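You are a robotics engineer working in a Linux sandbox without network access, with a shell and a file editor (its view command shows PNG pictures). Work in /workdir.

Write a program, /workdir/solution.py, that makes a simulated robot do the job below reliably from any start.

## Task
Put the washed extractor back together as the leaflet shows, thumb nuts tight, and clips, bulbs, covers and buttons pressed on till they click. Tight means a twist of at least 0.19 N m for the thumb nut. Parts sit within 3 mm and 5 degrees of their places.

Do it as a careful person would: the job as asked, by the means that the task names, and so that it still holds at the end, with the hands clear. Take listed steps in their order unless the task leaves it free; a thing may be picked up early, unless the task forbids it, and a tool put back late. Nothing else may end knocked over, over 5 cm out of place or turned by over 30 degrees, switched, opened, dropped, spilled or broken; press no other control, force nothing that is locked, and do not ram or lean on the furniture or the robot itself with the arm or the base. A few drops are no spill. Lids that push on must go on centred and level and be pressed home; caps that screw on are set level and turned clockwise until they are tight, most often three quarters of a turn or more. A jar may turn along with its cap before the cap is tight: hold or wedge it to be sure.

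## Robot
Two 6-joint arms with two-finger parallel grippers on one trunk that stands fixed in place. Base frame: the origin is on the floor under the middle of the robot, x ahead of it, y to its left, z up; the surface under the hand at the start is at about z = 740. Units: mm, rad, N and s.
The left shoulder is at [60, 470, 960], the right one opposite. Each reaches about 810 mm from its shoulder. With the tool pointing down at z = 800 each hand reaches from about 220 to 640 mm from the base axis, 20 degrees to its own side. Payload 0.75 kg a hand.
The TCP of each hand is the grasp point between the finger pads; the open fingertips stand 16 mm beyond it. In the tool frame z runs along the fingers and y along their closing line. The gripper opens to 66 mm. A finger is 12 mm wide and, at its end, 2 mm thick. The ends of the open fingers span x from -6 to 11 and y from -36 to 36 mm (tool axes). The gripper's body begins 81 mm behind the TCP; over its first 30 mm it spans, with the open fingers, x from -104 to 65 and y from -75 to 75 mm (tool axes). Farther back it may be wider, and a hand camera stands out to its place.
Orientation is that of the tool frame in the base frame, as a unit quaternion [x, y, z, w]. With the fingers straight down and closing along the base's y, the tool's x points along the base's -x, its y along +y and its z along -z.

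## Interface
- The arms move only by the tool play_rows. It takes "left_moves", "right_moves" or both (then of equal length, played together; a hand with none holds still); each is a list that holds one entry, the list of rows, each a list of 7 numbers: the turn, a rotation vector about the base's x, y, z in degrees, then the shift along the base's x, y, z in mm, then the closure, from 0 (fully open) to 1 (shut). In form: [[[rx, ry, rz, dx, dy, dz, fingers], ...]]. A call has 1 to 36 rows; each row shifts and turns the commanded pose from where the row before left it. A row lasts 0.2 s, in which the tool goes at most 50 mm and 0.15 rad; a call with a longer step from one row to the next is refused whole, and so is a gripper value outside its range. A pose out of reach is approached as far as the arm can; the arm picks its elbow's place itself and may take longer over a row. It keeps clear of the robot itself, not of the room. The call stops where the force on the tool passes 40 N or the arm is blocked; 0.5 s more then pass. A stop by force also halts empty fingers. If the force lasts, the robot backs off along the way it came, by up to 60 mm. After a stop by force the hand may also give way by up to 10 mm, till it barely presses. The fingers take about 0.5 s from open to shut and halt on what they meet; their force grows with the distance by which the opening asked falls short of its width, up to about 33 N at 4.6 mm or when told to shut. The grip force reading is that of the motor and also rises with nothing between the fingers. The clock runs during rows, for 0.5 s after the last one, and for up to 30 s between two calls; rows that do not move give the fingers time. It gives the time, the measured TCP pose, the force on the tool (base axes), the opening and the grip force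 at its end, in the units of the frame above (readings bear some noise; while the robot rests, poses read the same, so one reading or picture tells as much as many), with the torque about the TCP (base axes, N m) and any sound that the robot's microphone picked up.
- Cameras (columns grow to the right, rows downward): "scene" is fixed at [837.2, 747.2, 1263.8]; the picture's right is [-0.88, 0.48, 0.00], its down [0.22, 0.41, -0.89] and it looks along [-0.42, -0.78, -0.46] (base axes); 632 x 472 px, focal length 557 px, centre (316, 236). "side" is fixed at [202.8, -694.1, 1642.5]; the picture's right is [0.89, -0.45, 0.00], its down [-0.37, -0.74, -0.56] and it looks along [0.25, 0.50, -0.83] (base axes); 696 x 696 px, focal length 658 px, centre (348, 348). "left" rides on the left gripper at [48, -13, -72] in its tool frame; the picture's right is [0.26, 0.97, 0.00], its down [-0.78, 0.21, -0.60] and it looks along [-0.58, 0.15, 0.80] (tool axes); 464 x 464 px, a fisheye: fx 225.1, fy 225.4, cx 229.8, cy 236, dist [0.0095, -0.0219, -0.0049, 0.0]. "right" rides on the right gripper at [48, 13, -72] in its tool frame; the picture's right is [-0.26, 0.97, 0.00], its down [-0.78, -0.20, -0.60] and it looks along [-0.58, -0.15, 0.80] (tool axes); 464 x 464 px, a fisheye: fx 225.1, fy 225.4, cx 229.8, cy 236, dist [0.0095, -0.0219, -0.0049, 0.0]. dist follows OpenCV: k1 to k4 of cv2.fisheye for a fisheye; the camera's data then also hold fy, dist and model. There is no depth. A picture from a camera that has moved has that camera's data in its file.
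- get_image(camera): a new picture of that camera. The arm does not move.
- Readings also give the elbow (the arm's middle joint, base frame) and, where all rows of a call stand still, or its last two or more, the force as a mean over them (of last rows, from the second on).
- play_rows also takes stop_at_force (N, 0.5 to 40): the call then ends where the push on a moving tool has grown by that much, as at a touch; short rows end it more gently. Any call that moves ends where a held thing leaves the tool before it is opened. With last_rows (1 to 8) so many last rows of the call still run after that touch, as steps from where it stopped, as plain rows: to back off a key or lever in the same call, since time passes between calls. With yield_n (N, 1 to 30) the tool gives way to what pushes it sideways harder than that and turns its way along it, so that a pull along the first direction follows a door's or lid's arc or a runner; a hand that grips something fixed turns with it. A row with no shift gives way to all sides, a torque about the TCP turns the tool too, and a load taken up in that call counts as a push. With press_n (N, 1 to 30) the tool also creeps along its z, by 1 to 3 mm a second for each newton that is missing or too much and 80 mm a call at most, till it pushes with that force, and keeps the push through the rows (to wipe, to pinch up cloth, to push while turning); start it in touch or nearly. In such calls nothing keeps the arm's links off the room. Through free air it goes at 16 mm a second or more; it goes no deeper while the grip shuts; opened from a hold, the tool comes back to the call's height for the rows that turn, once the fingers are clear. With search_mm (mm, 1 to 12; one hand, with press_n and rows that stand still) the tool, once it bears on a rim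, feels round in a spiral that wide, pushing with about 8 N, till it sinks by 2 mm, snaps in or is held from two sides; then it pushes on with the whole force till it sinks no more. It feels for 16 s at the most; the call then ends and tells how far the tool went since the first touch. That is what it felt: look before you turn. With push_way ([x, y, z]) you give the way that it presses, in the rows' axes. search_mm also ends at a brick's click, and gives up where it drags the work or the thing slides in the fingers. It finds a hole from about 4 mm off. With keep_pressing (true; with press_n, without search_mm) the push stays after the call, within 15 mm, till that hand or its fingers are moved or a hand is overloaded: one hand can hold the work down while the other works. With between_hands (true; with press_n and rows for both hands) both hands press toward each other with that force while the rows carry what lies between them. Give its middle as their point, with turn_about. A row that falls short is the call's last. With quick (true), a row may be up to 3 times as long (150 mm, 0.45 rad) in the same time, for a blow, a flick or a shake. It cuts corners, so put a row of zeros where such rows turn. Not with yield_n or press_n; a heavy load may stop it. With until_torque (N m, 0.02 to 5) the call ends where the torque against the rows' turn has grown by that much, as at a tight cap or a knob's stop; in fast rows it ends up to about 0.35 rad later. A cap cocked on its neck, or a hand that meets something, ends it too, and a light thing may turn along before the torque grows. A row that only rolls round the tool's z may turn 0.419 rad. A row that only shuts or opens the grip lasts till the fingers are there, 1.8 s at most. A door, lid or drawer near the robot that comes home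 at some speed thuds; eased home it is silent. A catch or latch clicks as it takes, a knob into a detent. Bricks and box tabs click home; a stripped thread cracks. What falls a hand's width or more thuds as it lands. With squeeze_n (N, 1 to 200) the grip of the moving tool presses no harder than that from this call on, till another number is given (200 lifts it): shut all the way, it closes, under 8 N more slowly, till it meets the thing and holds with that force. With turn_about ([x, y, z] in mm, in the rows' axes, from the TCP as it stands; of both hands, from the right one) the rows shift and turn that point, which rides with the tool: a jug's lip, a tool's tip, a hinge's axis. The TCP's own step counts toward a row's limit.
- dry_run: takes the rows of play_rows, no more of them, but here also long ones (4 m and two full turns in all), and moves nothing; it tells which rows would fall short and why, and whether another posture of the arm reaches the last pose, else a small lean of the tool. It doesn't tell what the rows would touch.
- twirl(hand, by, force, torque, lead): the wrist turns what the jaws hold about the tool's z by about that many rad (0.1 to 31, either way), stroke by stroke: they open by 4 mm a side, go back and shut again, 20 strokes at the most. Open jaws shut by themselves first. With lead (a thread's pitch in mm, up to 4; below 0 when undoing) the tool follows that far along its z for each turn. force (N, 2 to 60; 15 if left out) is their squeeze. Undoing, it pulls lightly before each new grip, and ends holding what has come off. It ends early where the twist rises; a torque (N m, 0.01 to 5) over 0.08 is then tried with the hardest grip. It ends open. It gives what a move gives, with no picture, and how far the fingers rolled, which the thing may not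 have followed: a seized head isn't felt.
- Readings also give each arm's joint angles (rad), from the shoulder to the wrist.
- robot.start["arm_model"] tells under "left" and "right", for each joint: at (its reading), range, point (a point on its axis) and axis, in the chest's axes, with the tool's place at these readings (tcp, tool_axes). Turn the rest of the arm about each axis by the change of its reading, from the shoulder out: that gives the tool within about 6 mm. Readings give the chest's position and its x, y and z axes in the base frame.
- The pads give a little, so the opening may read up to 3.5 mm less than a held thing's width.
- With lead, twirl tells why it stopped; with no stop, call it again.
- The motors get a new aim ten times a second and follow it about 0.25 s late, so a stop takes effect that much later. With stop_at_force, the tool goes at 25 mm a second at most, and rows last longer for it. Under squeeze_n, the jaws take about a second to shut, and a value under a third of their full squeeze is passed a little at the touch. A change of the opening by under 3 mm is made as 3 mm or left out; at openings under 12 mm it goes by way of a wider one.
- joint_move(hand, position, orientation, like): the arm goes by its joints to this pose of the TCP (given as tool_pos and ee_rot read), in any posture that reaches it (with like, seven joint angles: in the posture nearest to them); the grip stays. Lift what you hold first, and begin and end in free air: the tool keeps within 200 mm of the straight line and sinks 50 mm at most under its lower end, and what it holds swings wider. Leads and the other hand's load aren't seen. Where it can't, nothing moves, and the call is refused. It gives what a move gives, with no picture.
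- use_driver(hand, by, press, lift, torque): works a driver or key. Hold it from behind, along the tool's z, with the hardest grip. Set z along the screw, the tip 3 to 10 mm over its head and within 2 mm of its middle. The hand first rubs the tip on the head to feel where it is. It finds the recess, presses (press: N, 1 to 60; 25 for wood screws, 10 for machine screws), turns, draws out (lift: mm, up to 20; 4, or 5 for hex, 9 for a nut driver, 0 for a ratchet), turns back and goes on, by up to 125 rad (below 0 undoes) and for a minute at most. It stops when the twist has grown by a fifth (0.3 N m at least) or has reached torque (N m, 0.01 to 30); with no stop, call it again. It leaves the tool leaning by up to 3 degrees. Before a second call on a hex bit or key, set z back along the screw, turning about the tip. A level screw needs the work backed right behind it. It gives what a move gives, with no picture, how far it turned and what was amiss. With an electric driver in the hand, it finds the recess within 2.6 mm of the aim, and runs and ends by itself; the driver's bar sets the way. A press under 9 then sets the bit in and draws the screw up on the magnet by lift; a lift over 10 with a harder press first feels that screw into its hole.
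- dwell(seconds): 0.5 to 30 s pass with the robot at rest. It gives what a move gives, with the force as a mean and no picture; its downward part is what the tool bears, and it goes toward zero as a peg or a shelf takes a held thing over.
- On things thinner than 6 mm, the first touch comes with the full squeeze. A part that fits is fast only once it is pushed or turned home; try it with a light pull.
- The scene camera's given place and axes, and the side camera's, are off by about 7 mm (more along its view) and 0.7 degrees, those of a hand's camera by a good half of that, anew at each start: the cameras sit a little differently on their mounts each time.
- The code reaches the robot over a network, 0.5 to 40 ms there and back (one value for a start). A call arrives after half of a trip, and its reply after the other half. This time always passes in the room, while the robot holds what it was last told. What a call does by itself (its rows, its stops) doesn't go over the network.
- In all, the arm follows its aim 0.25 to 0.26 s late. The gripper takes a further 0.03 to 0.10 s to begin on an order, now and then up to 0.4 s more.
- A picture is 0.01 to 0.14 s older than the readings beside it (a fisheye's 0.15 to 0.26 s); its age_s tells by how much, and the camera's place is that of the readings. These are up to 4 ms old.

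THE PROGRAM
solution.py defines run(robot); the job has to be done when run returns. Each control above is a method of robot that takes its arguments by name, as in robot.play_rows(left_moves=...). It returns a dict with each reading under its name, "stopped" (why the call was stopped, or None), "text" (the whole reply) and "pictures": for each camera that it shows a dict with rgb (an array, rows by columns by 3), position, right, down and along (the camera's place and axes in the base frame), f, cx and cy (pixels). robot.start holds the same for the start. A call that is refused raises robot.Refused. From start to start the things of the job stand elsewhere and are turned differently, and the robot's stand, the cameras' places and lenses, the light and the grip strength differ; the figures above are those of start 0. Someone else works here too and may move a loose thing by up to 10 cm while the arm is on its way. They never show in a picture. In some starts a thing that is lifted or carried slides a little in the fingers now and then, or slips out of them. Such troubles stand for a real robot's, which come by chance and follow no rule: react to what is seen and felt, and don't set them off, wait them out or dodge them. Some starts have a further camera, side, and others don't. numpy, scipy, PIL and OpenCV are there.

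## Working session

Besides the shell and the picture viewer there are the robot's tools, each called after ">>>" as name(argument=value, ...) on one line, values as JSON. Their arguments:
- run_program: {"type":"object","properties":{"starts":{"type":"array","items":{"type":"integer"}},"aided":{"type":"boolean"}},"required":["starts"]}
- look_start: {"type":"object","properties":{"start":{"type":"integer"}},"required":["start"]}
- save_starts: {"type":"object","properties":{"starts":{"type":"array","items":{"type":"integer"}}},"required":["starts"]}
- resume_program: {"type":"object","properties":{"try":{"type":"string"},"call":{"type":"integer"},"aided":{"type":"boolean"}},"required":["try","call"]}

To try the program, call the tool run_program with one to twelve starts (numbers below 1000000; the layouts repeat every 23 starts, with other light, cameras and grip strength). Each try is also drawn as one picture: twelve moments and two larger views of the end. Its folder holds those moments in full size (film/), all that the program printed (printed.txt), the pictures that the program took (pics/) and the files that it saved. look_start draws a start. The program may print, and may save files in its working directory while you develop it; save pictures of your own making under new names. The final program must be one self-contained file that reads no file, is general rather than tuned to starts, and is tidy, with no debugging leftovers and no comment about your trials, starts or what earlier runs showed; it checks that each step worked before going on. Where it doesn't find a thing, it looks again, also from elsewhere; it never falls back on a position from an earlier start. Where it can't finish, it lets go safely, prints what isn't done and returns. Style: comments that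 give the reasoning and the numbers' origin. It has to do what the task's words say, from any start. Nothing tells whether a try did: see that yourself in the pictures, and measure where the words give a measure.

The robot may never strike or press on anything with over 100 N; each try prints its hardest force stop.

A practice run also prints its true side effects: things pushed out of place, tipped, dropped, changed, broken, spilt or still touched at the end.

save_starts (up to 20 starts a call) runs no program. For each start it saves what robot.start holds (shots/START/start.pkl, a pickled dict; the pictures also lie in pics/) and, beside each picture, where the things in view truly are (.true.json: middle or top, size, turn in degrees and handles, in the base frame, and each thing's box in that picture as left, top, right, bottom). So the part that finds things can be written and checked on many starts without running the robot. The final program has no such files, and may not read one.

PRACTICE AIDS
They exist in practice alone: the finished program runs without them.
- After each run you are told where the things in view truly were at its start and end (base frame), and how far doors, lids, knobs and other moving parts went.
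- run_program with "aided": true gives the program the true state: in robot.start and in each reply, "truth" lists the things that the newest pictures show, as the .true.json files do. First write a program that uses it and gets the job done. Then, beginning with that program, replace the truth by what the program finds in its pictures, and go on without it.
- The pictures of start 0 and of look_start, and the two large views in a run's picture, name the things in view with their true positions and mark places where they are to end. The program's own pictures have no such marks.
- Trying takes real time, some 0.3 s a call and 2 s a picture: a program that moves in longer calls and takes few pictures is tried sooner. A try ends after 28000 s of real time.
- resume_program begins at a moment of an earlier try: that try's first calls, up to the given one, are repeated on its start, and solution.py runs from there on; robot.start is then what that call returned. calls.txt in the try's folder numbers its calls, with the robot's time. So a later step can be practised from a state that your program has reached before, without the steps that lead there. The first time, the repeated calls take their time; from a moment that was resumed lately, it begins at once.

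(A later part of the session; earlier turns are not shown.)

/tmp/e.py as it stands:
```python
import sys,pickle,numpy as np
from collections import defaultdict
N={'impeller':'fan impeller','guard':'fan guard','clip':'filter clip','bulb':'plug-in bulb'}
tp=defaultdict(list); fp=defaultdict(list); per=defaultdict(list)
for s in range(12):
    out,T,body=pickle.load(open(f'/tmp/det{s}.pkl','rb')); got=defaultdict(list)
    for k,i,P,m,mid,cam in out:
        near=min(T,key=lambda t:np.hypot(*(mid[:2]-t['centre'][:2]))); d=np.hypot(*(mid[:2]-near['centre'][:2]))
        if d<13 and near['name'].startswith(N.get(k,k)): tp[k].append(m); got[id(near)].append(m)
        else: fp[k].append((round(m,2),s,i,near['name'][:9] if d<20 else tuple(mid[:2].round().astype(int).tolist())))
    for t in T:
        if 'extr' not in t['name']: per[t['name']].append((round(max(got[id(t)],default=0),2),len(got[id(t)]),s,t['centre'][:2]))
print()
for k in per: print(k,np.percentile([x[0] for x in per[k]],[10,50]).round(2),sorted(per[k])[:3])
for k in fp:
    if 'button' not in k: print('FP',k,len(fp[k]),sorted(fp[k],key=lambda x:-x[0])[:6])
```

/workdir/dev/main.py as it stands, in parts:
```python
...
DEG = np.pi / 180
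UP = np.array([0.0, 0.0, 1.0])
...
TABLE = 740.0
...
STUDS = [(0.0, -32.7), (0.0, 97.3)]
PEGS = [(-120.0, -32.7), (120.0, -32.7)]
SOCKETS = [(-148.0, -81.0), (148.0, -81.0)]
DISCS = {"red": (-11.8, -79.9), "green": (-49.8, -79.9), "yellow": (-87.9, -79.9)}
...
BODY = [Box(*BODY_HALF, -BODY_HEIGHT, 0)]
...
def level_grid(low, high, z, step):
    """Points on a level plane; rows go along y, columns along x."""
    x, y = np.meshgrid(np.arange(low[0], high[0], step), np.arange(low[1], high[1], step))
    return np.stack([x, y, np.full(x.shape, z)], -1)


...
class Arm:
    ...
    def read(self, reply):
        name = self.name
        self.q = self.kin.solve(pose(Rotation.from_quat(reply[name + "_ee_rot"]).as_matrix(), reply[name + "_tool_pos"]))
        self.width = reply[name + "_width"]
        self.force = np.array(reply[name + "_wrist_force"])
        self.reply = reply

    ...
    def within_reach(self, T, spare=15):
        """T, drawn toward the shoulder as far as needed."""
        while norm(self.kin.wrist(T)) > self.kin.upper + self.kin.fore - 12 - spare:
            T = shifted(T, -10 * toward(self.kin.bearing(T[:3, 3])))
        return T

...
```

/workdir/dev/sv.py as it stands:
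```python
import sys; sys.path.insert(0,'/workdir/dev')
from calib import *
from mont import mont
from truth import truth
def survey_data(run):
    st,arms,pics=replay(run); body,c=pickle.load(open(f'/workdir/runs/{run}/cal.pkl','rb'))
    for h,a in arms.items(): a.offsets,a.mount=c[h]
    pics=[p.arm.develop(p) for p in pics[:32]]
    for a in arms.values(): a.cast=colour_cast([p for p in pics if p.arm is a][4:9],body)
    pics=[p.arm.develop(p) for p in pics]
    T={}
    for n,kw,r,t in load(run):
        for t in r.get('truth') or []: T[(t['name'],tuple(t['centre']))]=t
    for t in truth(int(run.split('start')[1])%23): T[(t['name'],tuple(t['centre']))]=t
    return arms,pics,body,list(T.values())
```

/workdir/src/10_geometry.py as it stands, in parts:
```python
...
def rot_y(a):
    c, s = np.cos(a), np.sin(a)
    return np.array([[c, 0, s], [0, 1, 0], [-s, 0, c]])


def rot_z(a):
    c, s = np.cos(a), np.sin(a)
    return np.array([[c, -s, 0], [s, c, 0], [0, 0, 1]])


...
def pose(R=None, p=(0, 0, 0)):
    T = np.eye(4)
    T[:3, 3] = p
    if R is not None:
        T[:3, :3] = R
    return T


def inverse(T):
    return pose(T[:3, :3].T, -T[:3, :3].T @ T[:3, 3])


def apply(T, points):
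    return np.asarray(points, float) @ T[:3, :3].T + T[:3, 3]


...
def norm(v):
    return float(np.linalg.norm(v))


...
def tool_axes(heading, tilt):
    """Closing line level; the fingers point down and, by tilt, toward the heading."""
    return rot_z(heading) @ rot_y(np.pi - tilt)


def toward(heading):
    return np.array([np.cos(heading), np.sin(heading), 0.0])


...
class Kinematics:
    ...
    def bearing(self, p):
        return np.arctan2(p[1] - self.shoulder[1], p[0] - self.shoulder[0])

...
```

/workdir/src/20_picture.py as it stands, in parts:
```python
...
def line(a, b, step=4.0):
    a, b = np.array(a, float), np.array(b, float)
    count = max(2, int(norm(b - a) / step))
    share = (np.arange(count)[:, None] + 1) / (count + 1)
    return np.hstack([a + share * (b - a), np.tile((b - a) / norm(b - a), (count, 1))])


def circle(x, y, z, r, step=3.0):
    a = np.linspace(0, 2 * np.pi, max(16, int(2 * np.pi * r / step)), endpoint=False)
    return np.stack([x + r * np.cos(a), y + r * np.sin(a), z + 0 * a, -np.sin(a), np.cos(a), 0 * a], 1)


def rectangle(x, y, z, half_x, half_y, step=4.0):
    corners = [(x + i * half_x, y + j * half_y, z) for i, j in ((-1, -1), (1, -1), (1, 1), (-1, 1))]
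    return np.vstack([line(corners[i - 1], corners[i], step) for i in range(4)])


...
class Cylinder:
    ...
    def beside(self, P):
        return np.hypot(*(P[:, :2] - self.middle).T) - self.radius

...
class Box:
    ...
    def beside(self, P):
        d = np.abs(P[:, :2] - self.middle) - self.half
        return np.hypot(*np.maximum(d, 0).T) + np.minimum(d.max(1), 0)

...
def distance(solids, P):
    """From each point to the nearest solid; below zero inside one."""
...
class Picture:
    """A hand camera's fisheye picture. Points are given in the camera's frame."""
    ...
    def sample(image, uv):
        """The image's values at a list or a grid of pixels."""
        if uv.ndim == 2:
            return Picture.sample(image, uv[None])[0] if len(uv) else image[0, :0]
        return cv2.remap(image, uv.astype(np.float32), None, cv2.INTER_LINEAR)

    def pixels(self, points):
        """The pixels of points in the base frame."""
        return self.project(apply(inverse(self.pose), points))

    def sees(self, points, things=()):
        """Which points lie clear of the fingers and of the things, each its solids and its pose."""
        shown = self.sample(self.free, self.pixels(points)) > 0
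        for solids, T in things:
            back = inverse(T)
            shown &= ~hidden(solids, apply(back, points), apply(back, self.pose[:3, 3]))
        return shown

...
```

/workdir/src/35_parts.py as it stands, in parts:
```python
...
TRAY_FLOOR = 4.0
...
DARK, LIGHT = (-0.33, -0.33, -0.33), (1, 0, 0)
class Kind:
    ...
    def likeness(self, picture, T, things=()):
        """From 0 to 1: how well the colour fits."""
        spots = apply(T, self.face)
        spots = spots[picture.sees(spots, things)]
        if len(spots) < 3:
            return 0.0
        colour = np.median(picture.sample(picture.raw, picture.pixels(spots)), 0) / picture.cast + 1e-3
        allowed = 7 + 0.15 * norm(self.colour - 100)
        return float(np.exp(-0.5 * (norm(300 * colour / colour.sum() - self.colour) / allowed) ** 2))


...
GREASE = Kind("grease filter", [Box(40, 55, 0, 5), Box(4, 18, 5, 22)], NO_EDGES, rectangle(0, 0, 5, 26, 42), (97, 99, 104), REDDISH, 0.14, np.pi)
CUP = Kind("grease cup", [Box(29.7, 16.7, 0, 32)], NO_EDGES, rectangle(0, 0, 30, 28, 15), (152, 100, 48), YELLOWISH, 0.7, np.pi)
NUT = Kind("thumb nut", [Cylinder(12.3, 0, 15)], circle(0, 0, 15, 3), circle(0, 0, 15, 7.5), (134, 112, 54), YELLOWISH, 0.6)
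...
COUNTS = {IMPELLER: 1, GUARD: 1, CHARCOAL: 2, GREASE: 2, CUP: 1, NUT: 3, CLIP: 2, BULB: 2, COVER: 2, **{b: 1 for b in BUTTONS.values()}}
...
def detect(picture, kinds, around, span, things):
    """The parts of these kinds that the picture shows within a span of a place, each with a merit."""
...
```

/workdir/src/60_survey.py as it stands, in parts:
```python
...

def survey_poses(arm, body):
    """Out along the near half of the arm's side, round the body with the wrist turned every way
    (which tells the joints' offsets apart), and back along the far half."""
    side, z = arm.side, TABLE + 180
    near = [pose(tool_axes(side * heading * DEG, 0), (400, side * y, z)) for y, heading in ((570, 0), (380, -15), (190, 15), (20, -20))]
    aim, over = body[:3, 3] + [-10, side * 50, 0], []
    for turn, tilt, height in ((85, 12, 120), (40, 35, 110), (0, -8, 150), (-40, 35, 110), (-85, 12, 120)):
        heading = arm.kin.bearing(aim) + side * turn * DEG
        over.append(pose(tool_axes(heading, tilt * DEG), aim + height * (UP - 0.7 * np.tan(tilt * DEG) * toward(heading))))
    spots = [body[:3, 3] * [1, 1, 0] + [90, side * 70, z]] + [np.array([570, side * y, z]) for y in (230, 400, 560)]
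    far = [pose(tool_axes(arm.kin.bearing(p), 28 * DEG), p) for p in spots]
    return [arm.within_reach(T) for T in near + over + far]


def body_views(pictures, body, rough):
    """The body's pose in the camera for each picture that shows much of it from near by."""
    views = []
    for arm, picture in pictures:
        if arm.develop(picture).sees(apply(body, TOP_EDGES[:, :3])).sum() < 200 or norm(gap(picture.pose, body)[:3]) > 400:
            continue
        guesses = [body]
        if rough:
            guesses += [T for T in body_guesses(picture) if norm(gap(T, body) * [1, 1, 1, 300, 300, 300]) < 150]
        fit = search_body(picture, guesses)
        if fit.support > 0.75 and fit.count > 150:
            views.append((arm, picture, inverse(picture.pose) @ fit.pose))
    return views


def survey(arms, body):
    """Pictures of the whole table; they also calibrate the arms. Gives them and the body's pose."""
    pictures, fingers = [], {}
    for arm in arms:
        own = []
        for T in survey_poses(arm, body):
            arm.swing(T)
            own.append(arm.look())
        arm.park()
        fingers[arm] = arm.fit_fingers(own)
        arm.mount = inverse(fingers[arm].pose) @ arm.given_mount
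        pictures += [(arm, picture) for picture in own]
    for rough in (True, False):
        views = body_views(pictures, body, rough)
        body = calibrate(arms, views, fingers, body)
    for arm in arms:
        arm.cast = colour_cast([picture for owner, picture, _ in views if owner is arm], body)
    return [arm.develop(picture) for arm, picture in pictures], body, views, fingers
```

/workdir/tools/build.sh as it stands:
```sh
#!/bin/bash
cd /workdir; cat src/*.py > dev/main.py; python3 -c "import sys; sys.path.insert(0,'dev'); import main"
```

View /workdir/v/m1.png

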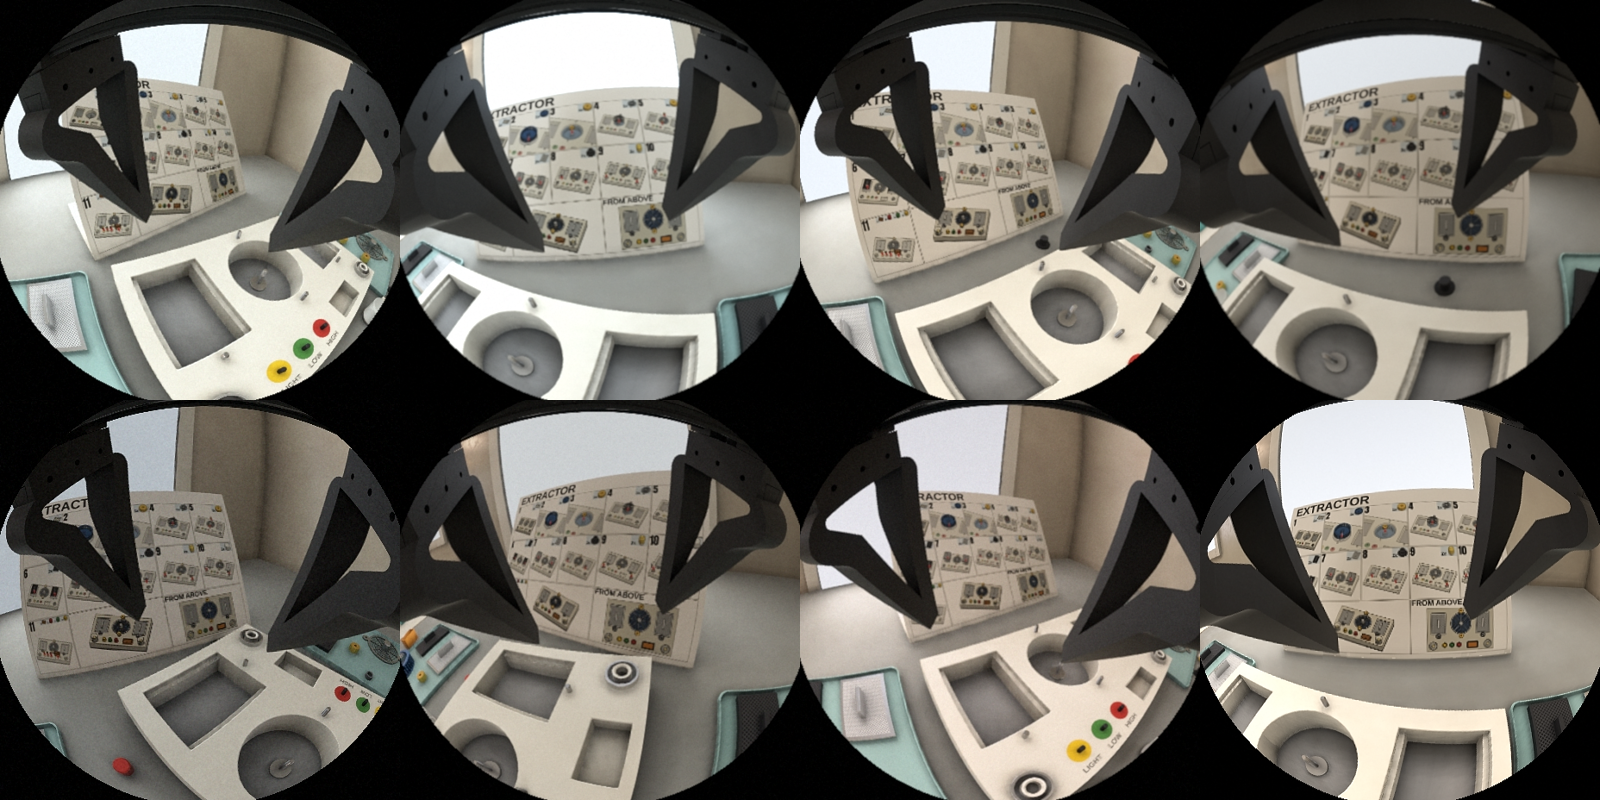

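```bash
cd /workdir
python3 - <<'E'
s=open('/workdir/src/35_parts.py').read()
s=s.replace('''        allowed = 7 + 0.15 * norm(self.colour - 100)
''','''        if norm(self.colour - 100) < 10 and (colour.mean() < 85) != (self.tone is DARK):
            return 0.0  # black and grey differ in lightness alone
        allowed = 7 + 0.2 * norm(self.colour - 100)
''').replace("(152, 100, 48)","(157, 98, 45)")
open('/workdir/src/35_parts.py','w').write(s)
s=open('/workdir/src/60_survey.py').read()
a=s.index("def survey_poses"); b=s.index("def body_views")
s=s[:a]+'''def survey_poses(arm, body):
    """In along the near part of the arm's side, round the body with the wrist turned every way
    (which tells the joints' offsets apart), and to and fro over the middle and the far part."""
    side, z = arm.side, TABLE + 180
    near = [pose(tool_axes(side * heading * DEG, 0), (390, side * y, z)) for y, heading in ((570, 0), (380, -15), (190, 15), (20, -20))]
    aim, over = body[:3, 3] + [-10, side * 50, 0], []
    for turn, tilt, height in ((85, 12, 120), (40, 35, 110), (0, -8, 150), (-40, 35, 110), (-85, 12, 120)):
        heading = arm.kin.bearing(aim) + side * turn * DEG
        over.append(pose(tool_axes(heading, tilt * DEG), aim + height * (UP - 0.7 * np.tan(tilt * DEG) * toward(heading))))
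    spots = [(body[0, 3] + 100, side * body[1, 3] + 70, 26), (520, 230, 12), (510, 410, 10), (510, 590, 10), (650, 540, 28), (640, 330, 28)]
    far = [pose(tool_axes(arm.kin.bearing((x, side * y)), tilt * DEG), (x, side * y, z)) for x, y, tilt in spots]
    return [arm.within_reach(T) for T in near + over + far]


'''+s[b:]
s=s.replace("), body, views, fingers","), body").replace("pictures], body, views, fingers","pictures], body")
open('/workdir/src/60_survey.py','w').write(s)
E
cat > src/65_scene.py <<'E'
# ----------------------------------------------------------------------------------------------
# What stands where
# ----------------------------------------------------------------------------------------------

LEAFLET = [Box(40, 200, 0, 308, x=40)]  # leaning back by 26 degrees, with its prop behind it
TRAY_RIM = 15.0
FITTINGS = ([Cylinder(3, 0, 14, *p) for p in STUDS] + [Cylinder(3, 0, 11, *p) for p in (*PEGS, *DISCS.values())]
            + [Cylinder(r, 0, h, *p) for p in SOCKETS for r, h in ((10.5, 9), (17.5, 4))])


def find_leaflet(pictures, body):
    """Its foot is a light line against its own shadow, some way behind the body."""
    x, y, yaw = (a.reshape(-1, 1, 1) for a in np.meshgrid(np.arange(150, 330, 4), np.arange(-80, 81, 40), np.arange(-24, 25, 2) * DEG))
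    back = np.concatenate([np.cos(yaw), np.sin(yaw), 0 * yaw], 2)
    foot = np.concatenate([body[0, 3] + x, body[1, 3] + y, TABLE + 0 * x], 2)
    P = (foot + np.linspace(-195, 195, 14)[:, None] * np.cross(UP, back)).reshape(-1, 3)
    step, total, count = 4 * np.repeat(back[:, 0], 14, 0), np.zeros(len(P)), np.zeros(len(P))
    for picture in pictures:
        if norm(picture.pose[:2, 3] - body[:2, 3]) < 250:
            pale, shown = np.log(picture.pale() + 15), picture.sees(P, [(BODY, body)])
            behind, before = (picture.sample(pale, picture.pixels(P + s * step)) for s in (1, -1))
            total, count = total + shown * np.clip(behind - before, -0.2, 0.2), count + shown
    best = (total / (count + 1)).reshape(-1, 14).sum(1).argmax()
    return pose(rot_z(yaw[best, 0, 0]) @ rot_y(26 * DEG), foot[best, 0])


class Ground:
    """The table seen from above, each spot from the picture that shows it best: the trays, and
    where it is flat."""
    STEP = 4.0

    def __init__(self, pictures, things):
        self.grid = level_grid((180, -760), (860, 760), TABLE + TRAY_FLOOR, self.STEP)
        P = self.grid.reshape(-1, 3)
        blur, colour = np.full(len(P), np.inf), np.zeros((len(P), 3), np.float32)
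        for picture in pictures:
            d = picture.pose[:3, 3] - P
            own = (d * d).sum(1) / d[:, 2]
            better = np.flatnonzero(own < blur)
            better = better[picture.sees(P[better], things)]
            blur[better], colour[better] = own[better], picture.sample(picture.raw, picture.pixels(P[better])) / picture.cast
        red, green, blue = cv2.split(cv2.blur(colour.reshape(self.grid.shape), (2, 2)) + 1)
        teal = (green > 1.11 * red) & (np.abs(blue / green - 1.03) < 0.1) & (green > 60)
        grey = (np.abs(red / green - 1) < 0.06) & (np.abs(blue / green - 1) < 0.09) & (green > 60) & (green < 185)
        self.trays = []
        for outline in cv2.findContours(cv2.morphologyEx(teal.astype(np.uint8), cv2.MORPH_OPEN, np.ones((2, 2))), cv2.RETR_EXTERNAL, cv2.CHAIN_APPROX_SIMPLE)[0]:
            middle, size, turn = cv2.minAreaRect(outline)
            half = np.array(size) * self.STEP / 2
            if 90 < half.min() < 150 and 140 < half.max() < 200:
                self.trays.append((half, pose(rot_z(turn * DEG), [*(P[0, :2] + np.array(middle) * self.STEP), TABLE])))
        self.floor = np.where(grey.ravel(), TABLE, np.nan)
        for half, T in self.trays:
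            off = Box(*half, 0, 0).beside(apply(inverse(T), P))
            self.floor[off < 6] = np.nan
            self.floor[off < -12] = TABLE + TRAY_FLOOR
        self.floor = self.floor.reshape(teal.shape)

    def rims(self):
        return [([Box(3, half[1], 0, TRAY_RIM, x=s * (half[0] - 3)) for s in (-1, 1)]
                 + [Box(half[0], 3, 0, TRAY_RIM, y=s * (half[1] - 3)) for s in (-1, 1)], T) for half, T in self.trays]

    def flat_spots(self, radius):
        """Points with nothing but table, or nothing but tray floor, within the radius."""
        out = []
        for z in (TABLE, TABLE + TRAY_FLOOR):
            room = cv2.distanceTransform(np.pad(self.floor == z, 1).astype(np.uint8), cv2.DIST_L2, 5)[1:-1, 1:-1] * self.STEP
            out.append(self.grid[::3, ::3][room[::3, ::3] > radius] * [1, 1, 0] + z * UP)
        return np.vstack(out)


def look_at_all(picture, kinds, things):
    """Sightings in the middle of a picture, their merits lowered where they are far or seen aslant."""
    eye, ray = picture.pose[:3, 3], picture.pose[:3, :3] @ picture.ray((232, 140))
    sightings = detect(picture, kinds, eye + ray * (TABLE - eye[2]) / min(ray[2], -0.6), 260, things)
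    for sighting in sightings:
        d = eye - sighting.middle
        sighting.merit *= min(1, 300 / norm(d)) * min(1, 1.2 * d[2] / norm(d))
    return sightings


def overlap(a, b):
    """Whether two sightings claim the same room."""
    big, little = sorted((a, b), key=lambda s: -s.kind.radius)
    inner = apply(inverse(big.pose), little.middle[None])
    return distance(big.kind.solids[:1], inner * [1, 1, 0] + big.kind.solids[0].high * UP)[0] < 0.6 * little.kind.radius


def pool(sightings, wanted, known=()):
    """The likeliest parts, so many of each kind. A sighting gains by others that agree with it."""
    def worth(sighting):
        same = sorted((s.merit for s in sightings if s.kind is sighting.kind and norm(s.middle - sighting.middle) < 7), reverse=True)
        return sighting.merit + 0.15 * sum(same[:3]) + 0.15 * (sighting.kind.radius > 40)

    found = []
    for sighting in sorted((s for s in sightings if s.merit > 0.4), key=worth, reverse=True):
        if sum(s.kind is sighting.kind for s in found) < wanted.get(sighting.kind, 0) and not any(overlap(sighting, s) for s in (*found, *known)):
            found.append(sighting)
    return found


E
python3 - <<'E'
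s=open('/workdir/src/20_picture.py').read()
s=s.replace('''        if uv.ndim == 2:
            return Picture.sample(image, uv[None])[0] if len(uv) else image[0, :0]
''','''        if uv.ndim == 2:  # OpenCV takes rows of limited length
            rows = [Picture.sample(image, uv[None, i:i + 30000])[0] for i in range(0, len(uv), 30000)]
            return np.concatenate(rows) if rows else image[0, :0]
''')
open('/workdir/src/20_picture.py','w').write(s)
E
tools/build.sh; cat > dev/det.py <<'E'
import sys; sys.path.insert(0,'/workdir/dev')
from sv import *
cv2.setNumThreads(1)
N={'impeller':'fan impeller','guard':'fan guard','clip':'filter clip','bulb':'plug-in bulb'}
for run in sys.argv[1:]:
    arms,pics,body,T=survey_data(run); t=time.time()
    leaf=find_leaflet(pics,body); things=[(BODY,body),(LEAFLET,leaf)]; t1=time.time(); g=Ground(pics,things); t2=time.time()
    S=[s for p in pics for s in look_at_all(p,COUNTS,things)]; F=pool(S,COUNTS)
    miss=[(t['name'],t['centre'][:2]) for t in T if 'extr' not in t['name'] and not any(t['name'].startswith(N.get(s.kind.name,s.kind.name)) and norm(s.middle[:2]-t['centre'][:2])<14 for s in F)]
    print(run,len(F),'miss',miss,'low',[(s.kind.name,round(float(s.merit),2)) for s in F if s.merit<.55],[h.round().tolist() for h,_ in g.trays],f'{t1-t:.1f} {t2-t1:.1f} {time.time()-t2:.1f}s')
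    pickle.dump((body,leaf,g,[(s.kind.name,s.pose) for s in F]),open(f'/workdir/runs/{run}/scene.pkl','wb'))
    G=level_grid((180,-760),(860,760),745,2.); best=np.full(G.shape[:2],1e9); im=np.zeros(G.shape,np.uint8)
    for p in pics:
        uv=p.pixels(G); d=G-p.pose[:3,3]; c=np.linalg.norm(d,axis=2)**2/-d[...,2]; c[p.sample(p.free,uv)==0]=1e9; m=c<best; best[m]=c[m]; im[m]=p.sample(p.raw,uv)[m]
    im=im[...,::-1].copy()
    def dots(P,col):
        for u in ((P[:,:2]-[180,-760])/2).round().astype(int): cv2.circle(im,tuple(u),0,col,-1)
    for s in F: dots(apply(s.pose,s.kind.rims[:,:3]),(0,0,255))
    dots(apply(leaf,line((0,-200,0),(0,200,0),2)[:,:3]),(255,0,255)); dots(g.flat_spots(20),(255,0,0))
    for h,P in g.trays: dots(apply(P,rectangle(0,0,0,*h)[:,:3]),(0,255,255))
    cv2.imwrite(f'/workdir/runs/{run}/map.png',im[::-1])
E
python3 dev/det.py 007_start{0,1,2,3,4,5} & python3 dev/det.py 007_start{6,7,8,9,10,11}; wait; python3 tools/mont.py v/m1.png 6 320 runs/007_start{0,5,7,8,9,11}/map.png
```

```text
007_start0 18 miss [('grease cup', [462.0, 260.0])] low [] [[178.0, 122.0], [122.0, 176.0]] 0.4 0.3 15.8s
007_start1 19 miss [] low [('green button', 0.5), ('grease cup', 0.53)] [[122.0, 174.0], [134.0, 176.0]] 0.3 0.3 15.9s
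007_start2 19 miss [] low [('grease cup', 0.41)] [[176.0, 120.0], [122.0, 174.0]] 0.3 0.3 15.5s
007_start3 18 miss [('grease cup', [462.0, 310.0])] low [] [[122.0, 176.0], [122.0, 176.0]] 0.3 0.2 14.7s
007_start4 18 miss [('grease cup', [704.0, 429.0])] low [] [[124.0, 176.0], [123.0, 176.0]] 0.3 0.3 15.8s
007_start5 19 miss [] low [] [[122.0, 176.0], [123.0, 178.0]] 0.3 0.3 15.4s
007_start6 18 miss [('lamp cover', [444.0, 432.0])] low [('charcoal filter', 0.54), ('bulb', 0.51)] [[128.0, 176.0], [129.0, 176.0]] 0.4 0.3 15.7s
007_start7 18 miss [('grease cup', [523.0, 323.0]), ('plug-in bulb', [724.0, 275.0])] low [] [[122.0, 178.0], [124.0, 176.0]] 0.3 0.3 15.8s
007_start8 19 miss [] low [('grease cup', 0.52)] [[122.0, 176.0], [122.0, 174.0]] 0.3 0.3 15.3s
007_start9 19 miss [] low [('grease cup', 0.52)] [[122.0, 174.0], [174.0, 122.0]] 0.3 0.2 15.3s
007_start10 18 miss [('grease cup', [512.0, 360.0])] low [] [[122.0, 174.0], [176.0, 122.0]] 0.3 0.3 16.5s
007_start11 19 miss [] low [('grease cup', 0.54), ('bulb', 0.53)] [[176.0, 120.0], [176.0, 122.0]] 0.3 0.3 14.9s
```

View /workdir/v/m1.png

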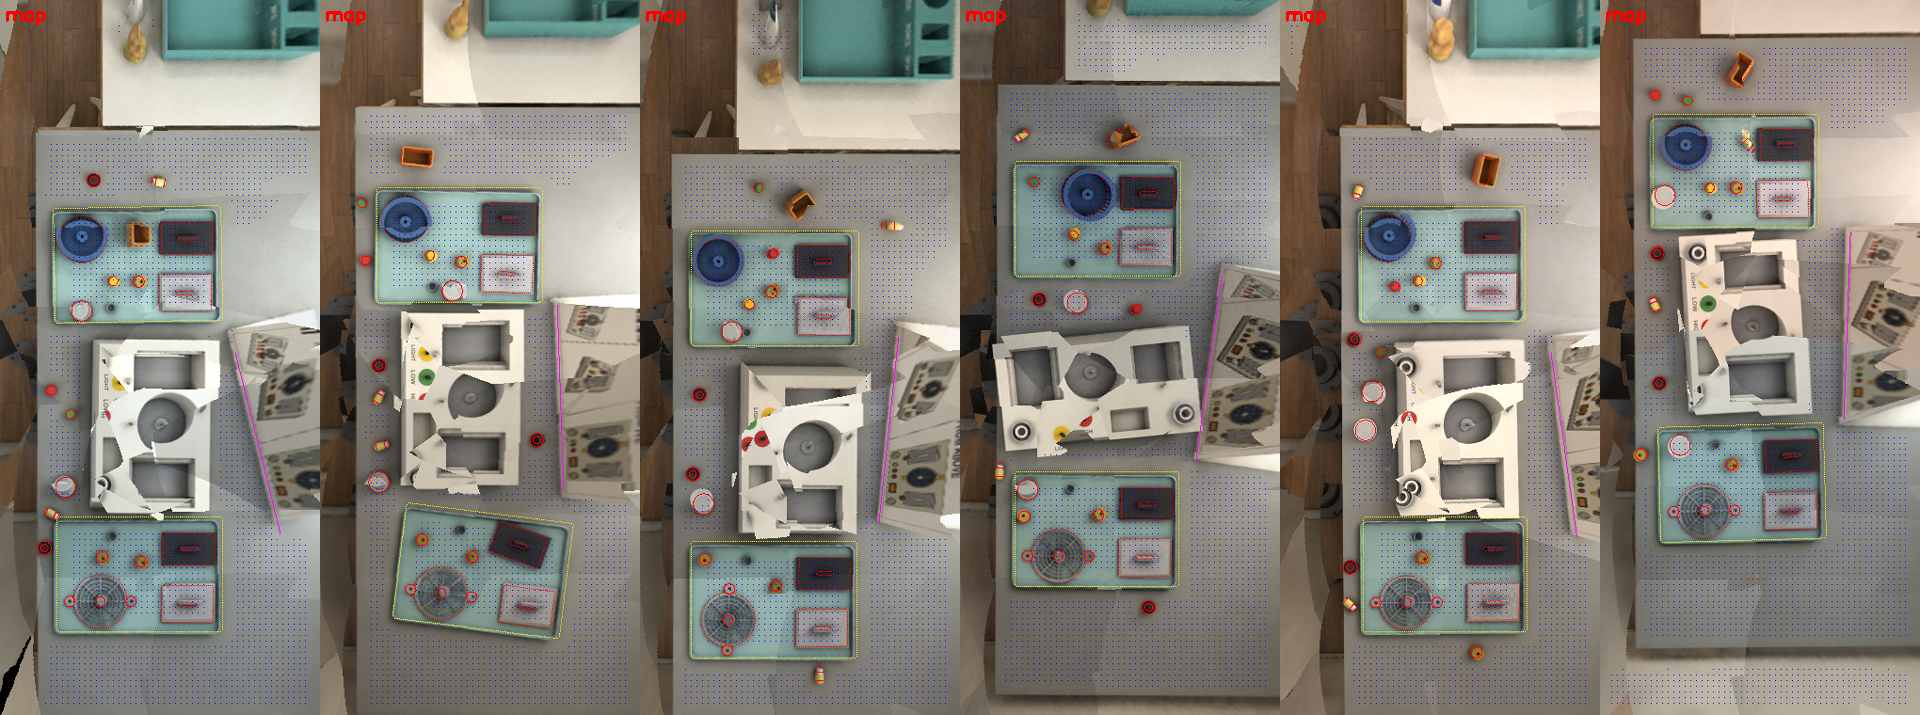

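```bash
cd /workdir; ls; ls src dev tools runs | head -80; wc -l src/*.py
```

```text
dev
pics
runs
shots
solution.py
src
start0
tools
v
dev:
__pycache__
ba_body.py
cal.pkl
calib.py
det.py
kin.py
main.py
parts_data.py
rec.py
resurvey.py
sect.py
sv.py
vis.py

runs:
003_start0
004_start10
004_start3
004_start4
005_start10
005_start3
006_start26
007_start0
007_start1
007_start10
007_start11
007_start2
007_start3
007_start4
007_start5
007_start6
007_start7
007_start8
007_start9

src:
10_geometry.py
20_picture.py
30_body.py
35_parts.py
40_arm.py
60_survey.py
65_scene.py

tools:
build.sh
mont.py
truth.py
  192 src/10_geometry.py
  204 src/20_picture.py
   77 src/30_body.py
  167 src/35_parts.py
  165 src/40_arm.py
   72 src/60_survey.py
  100 src/65_scene.py
  977 total
```

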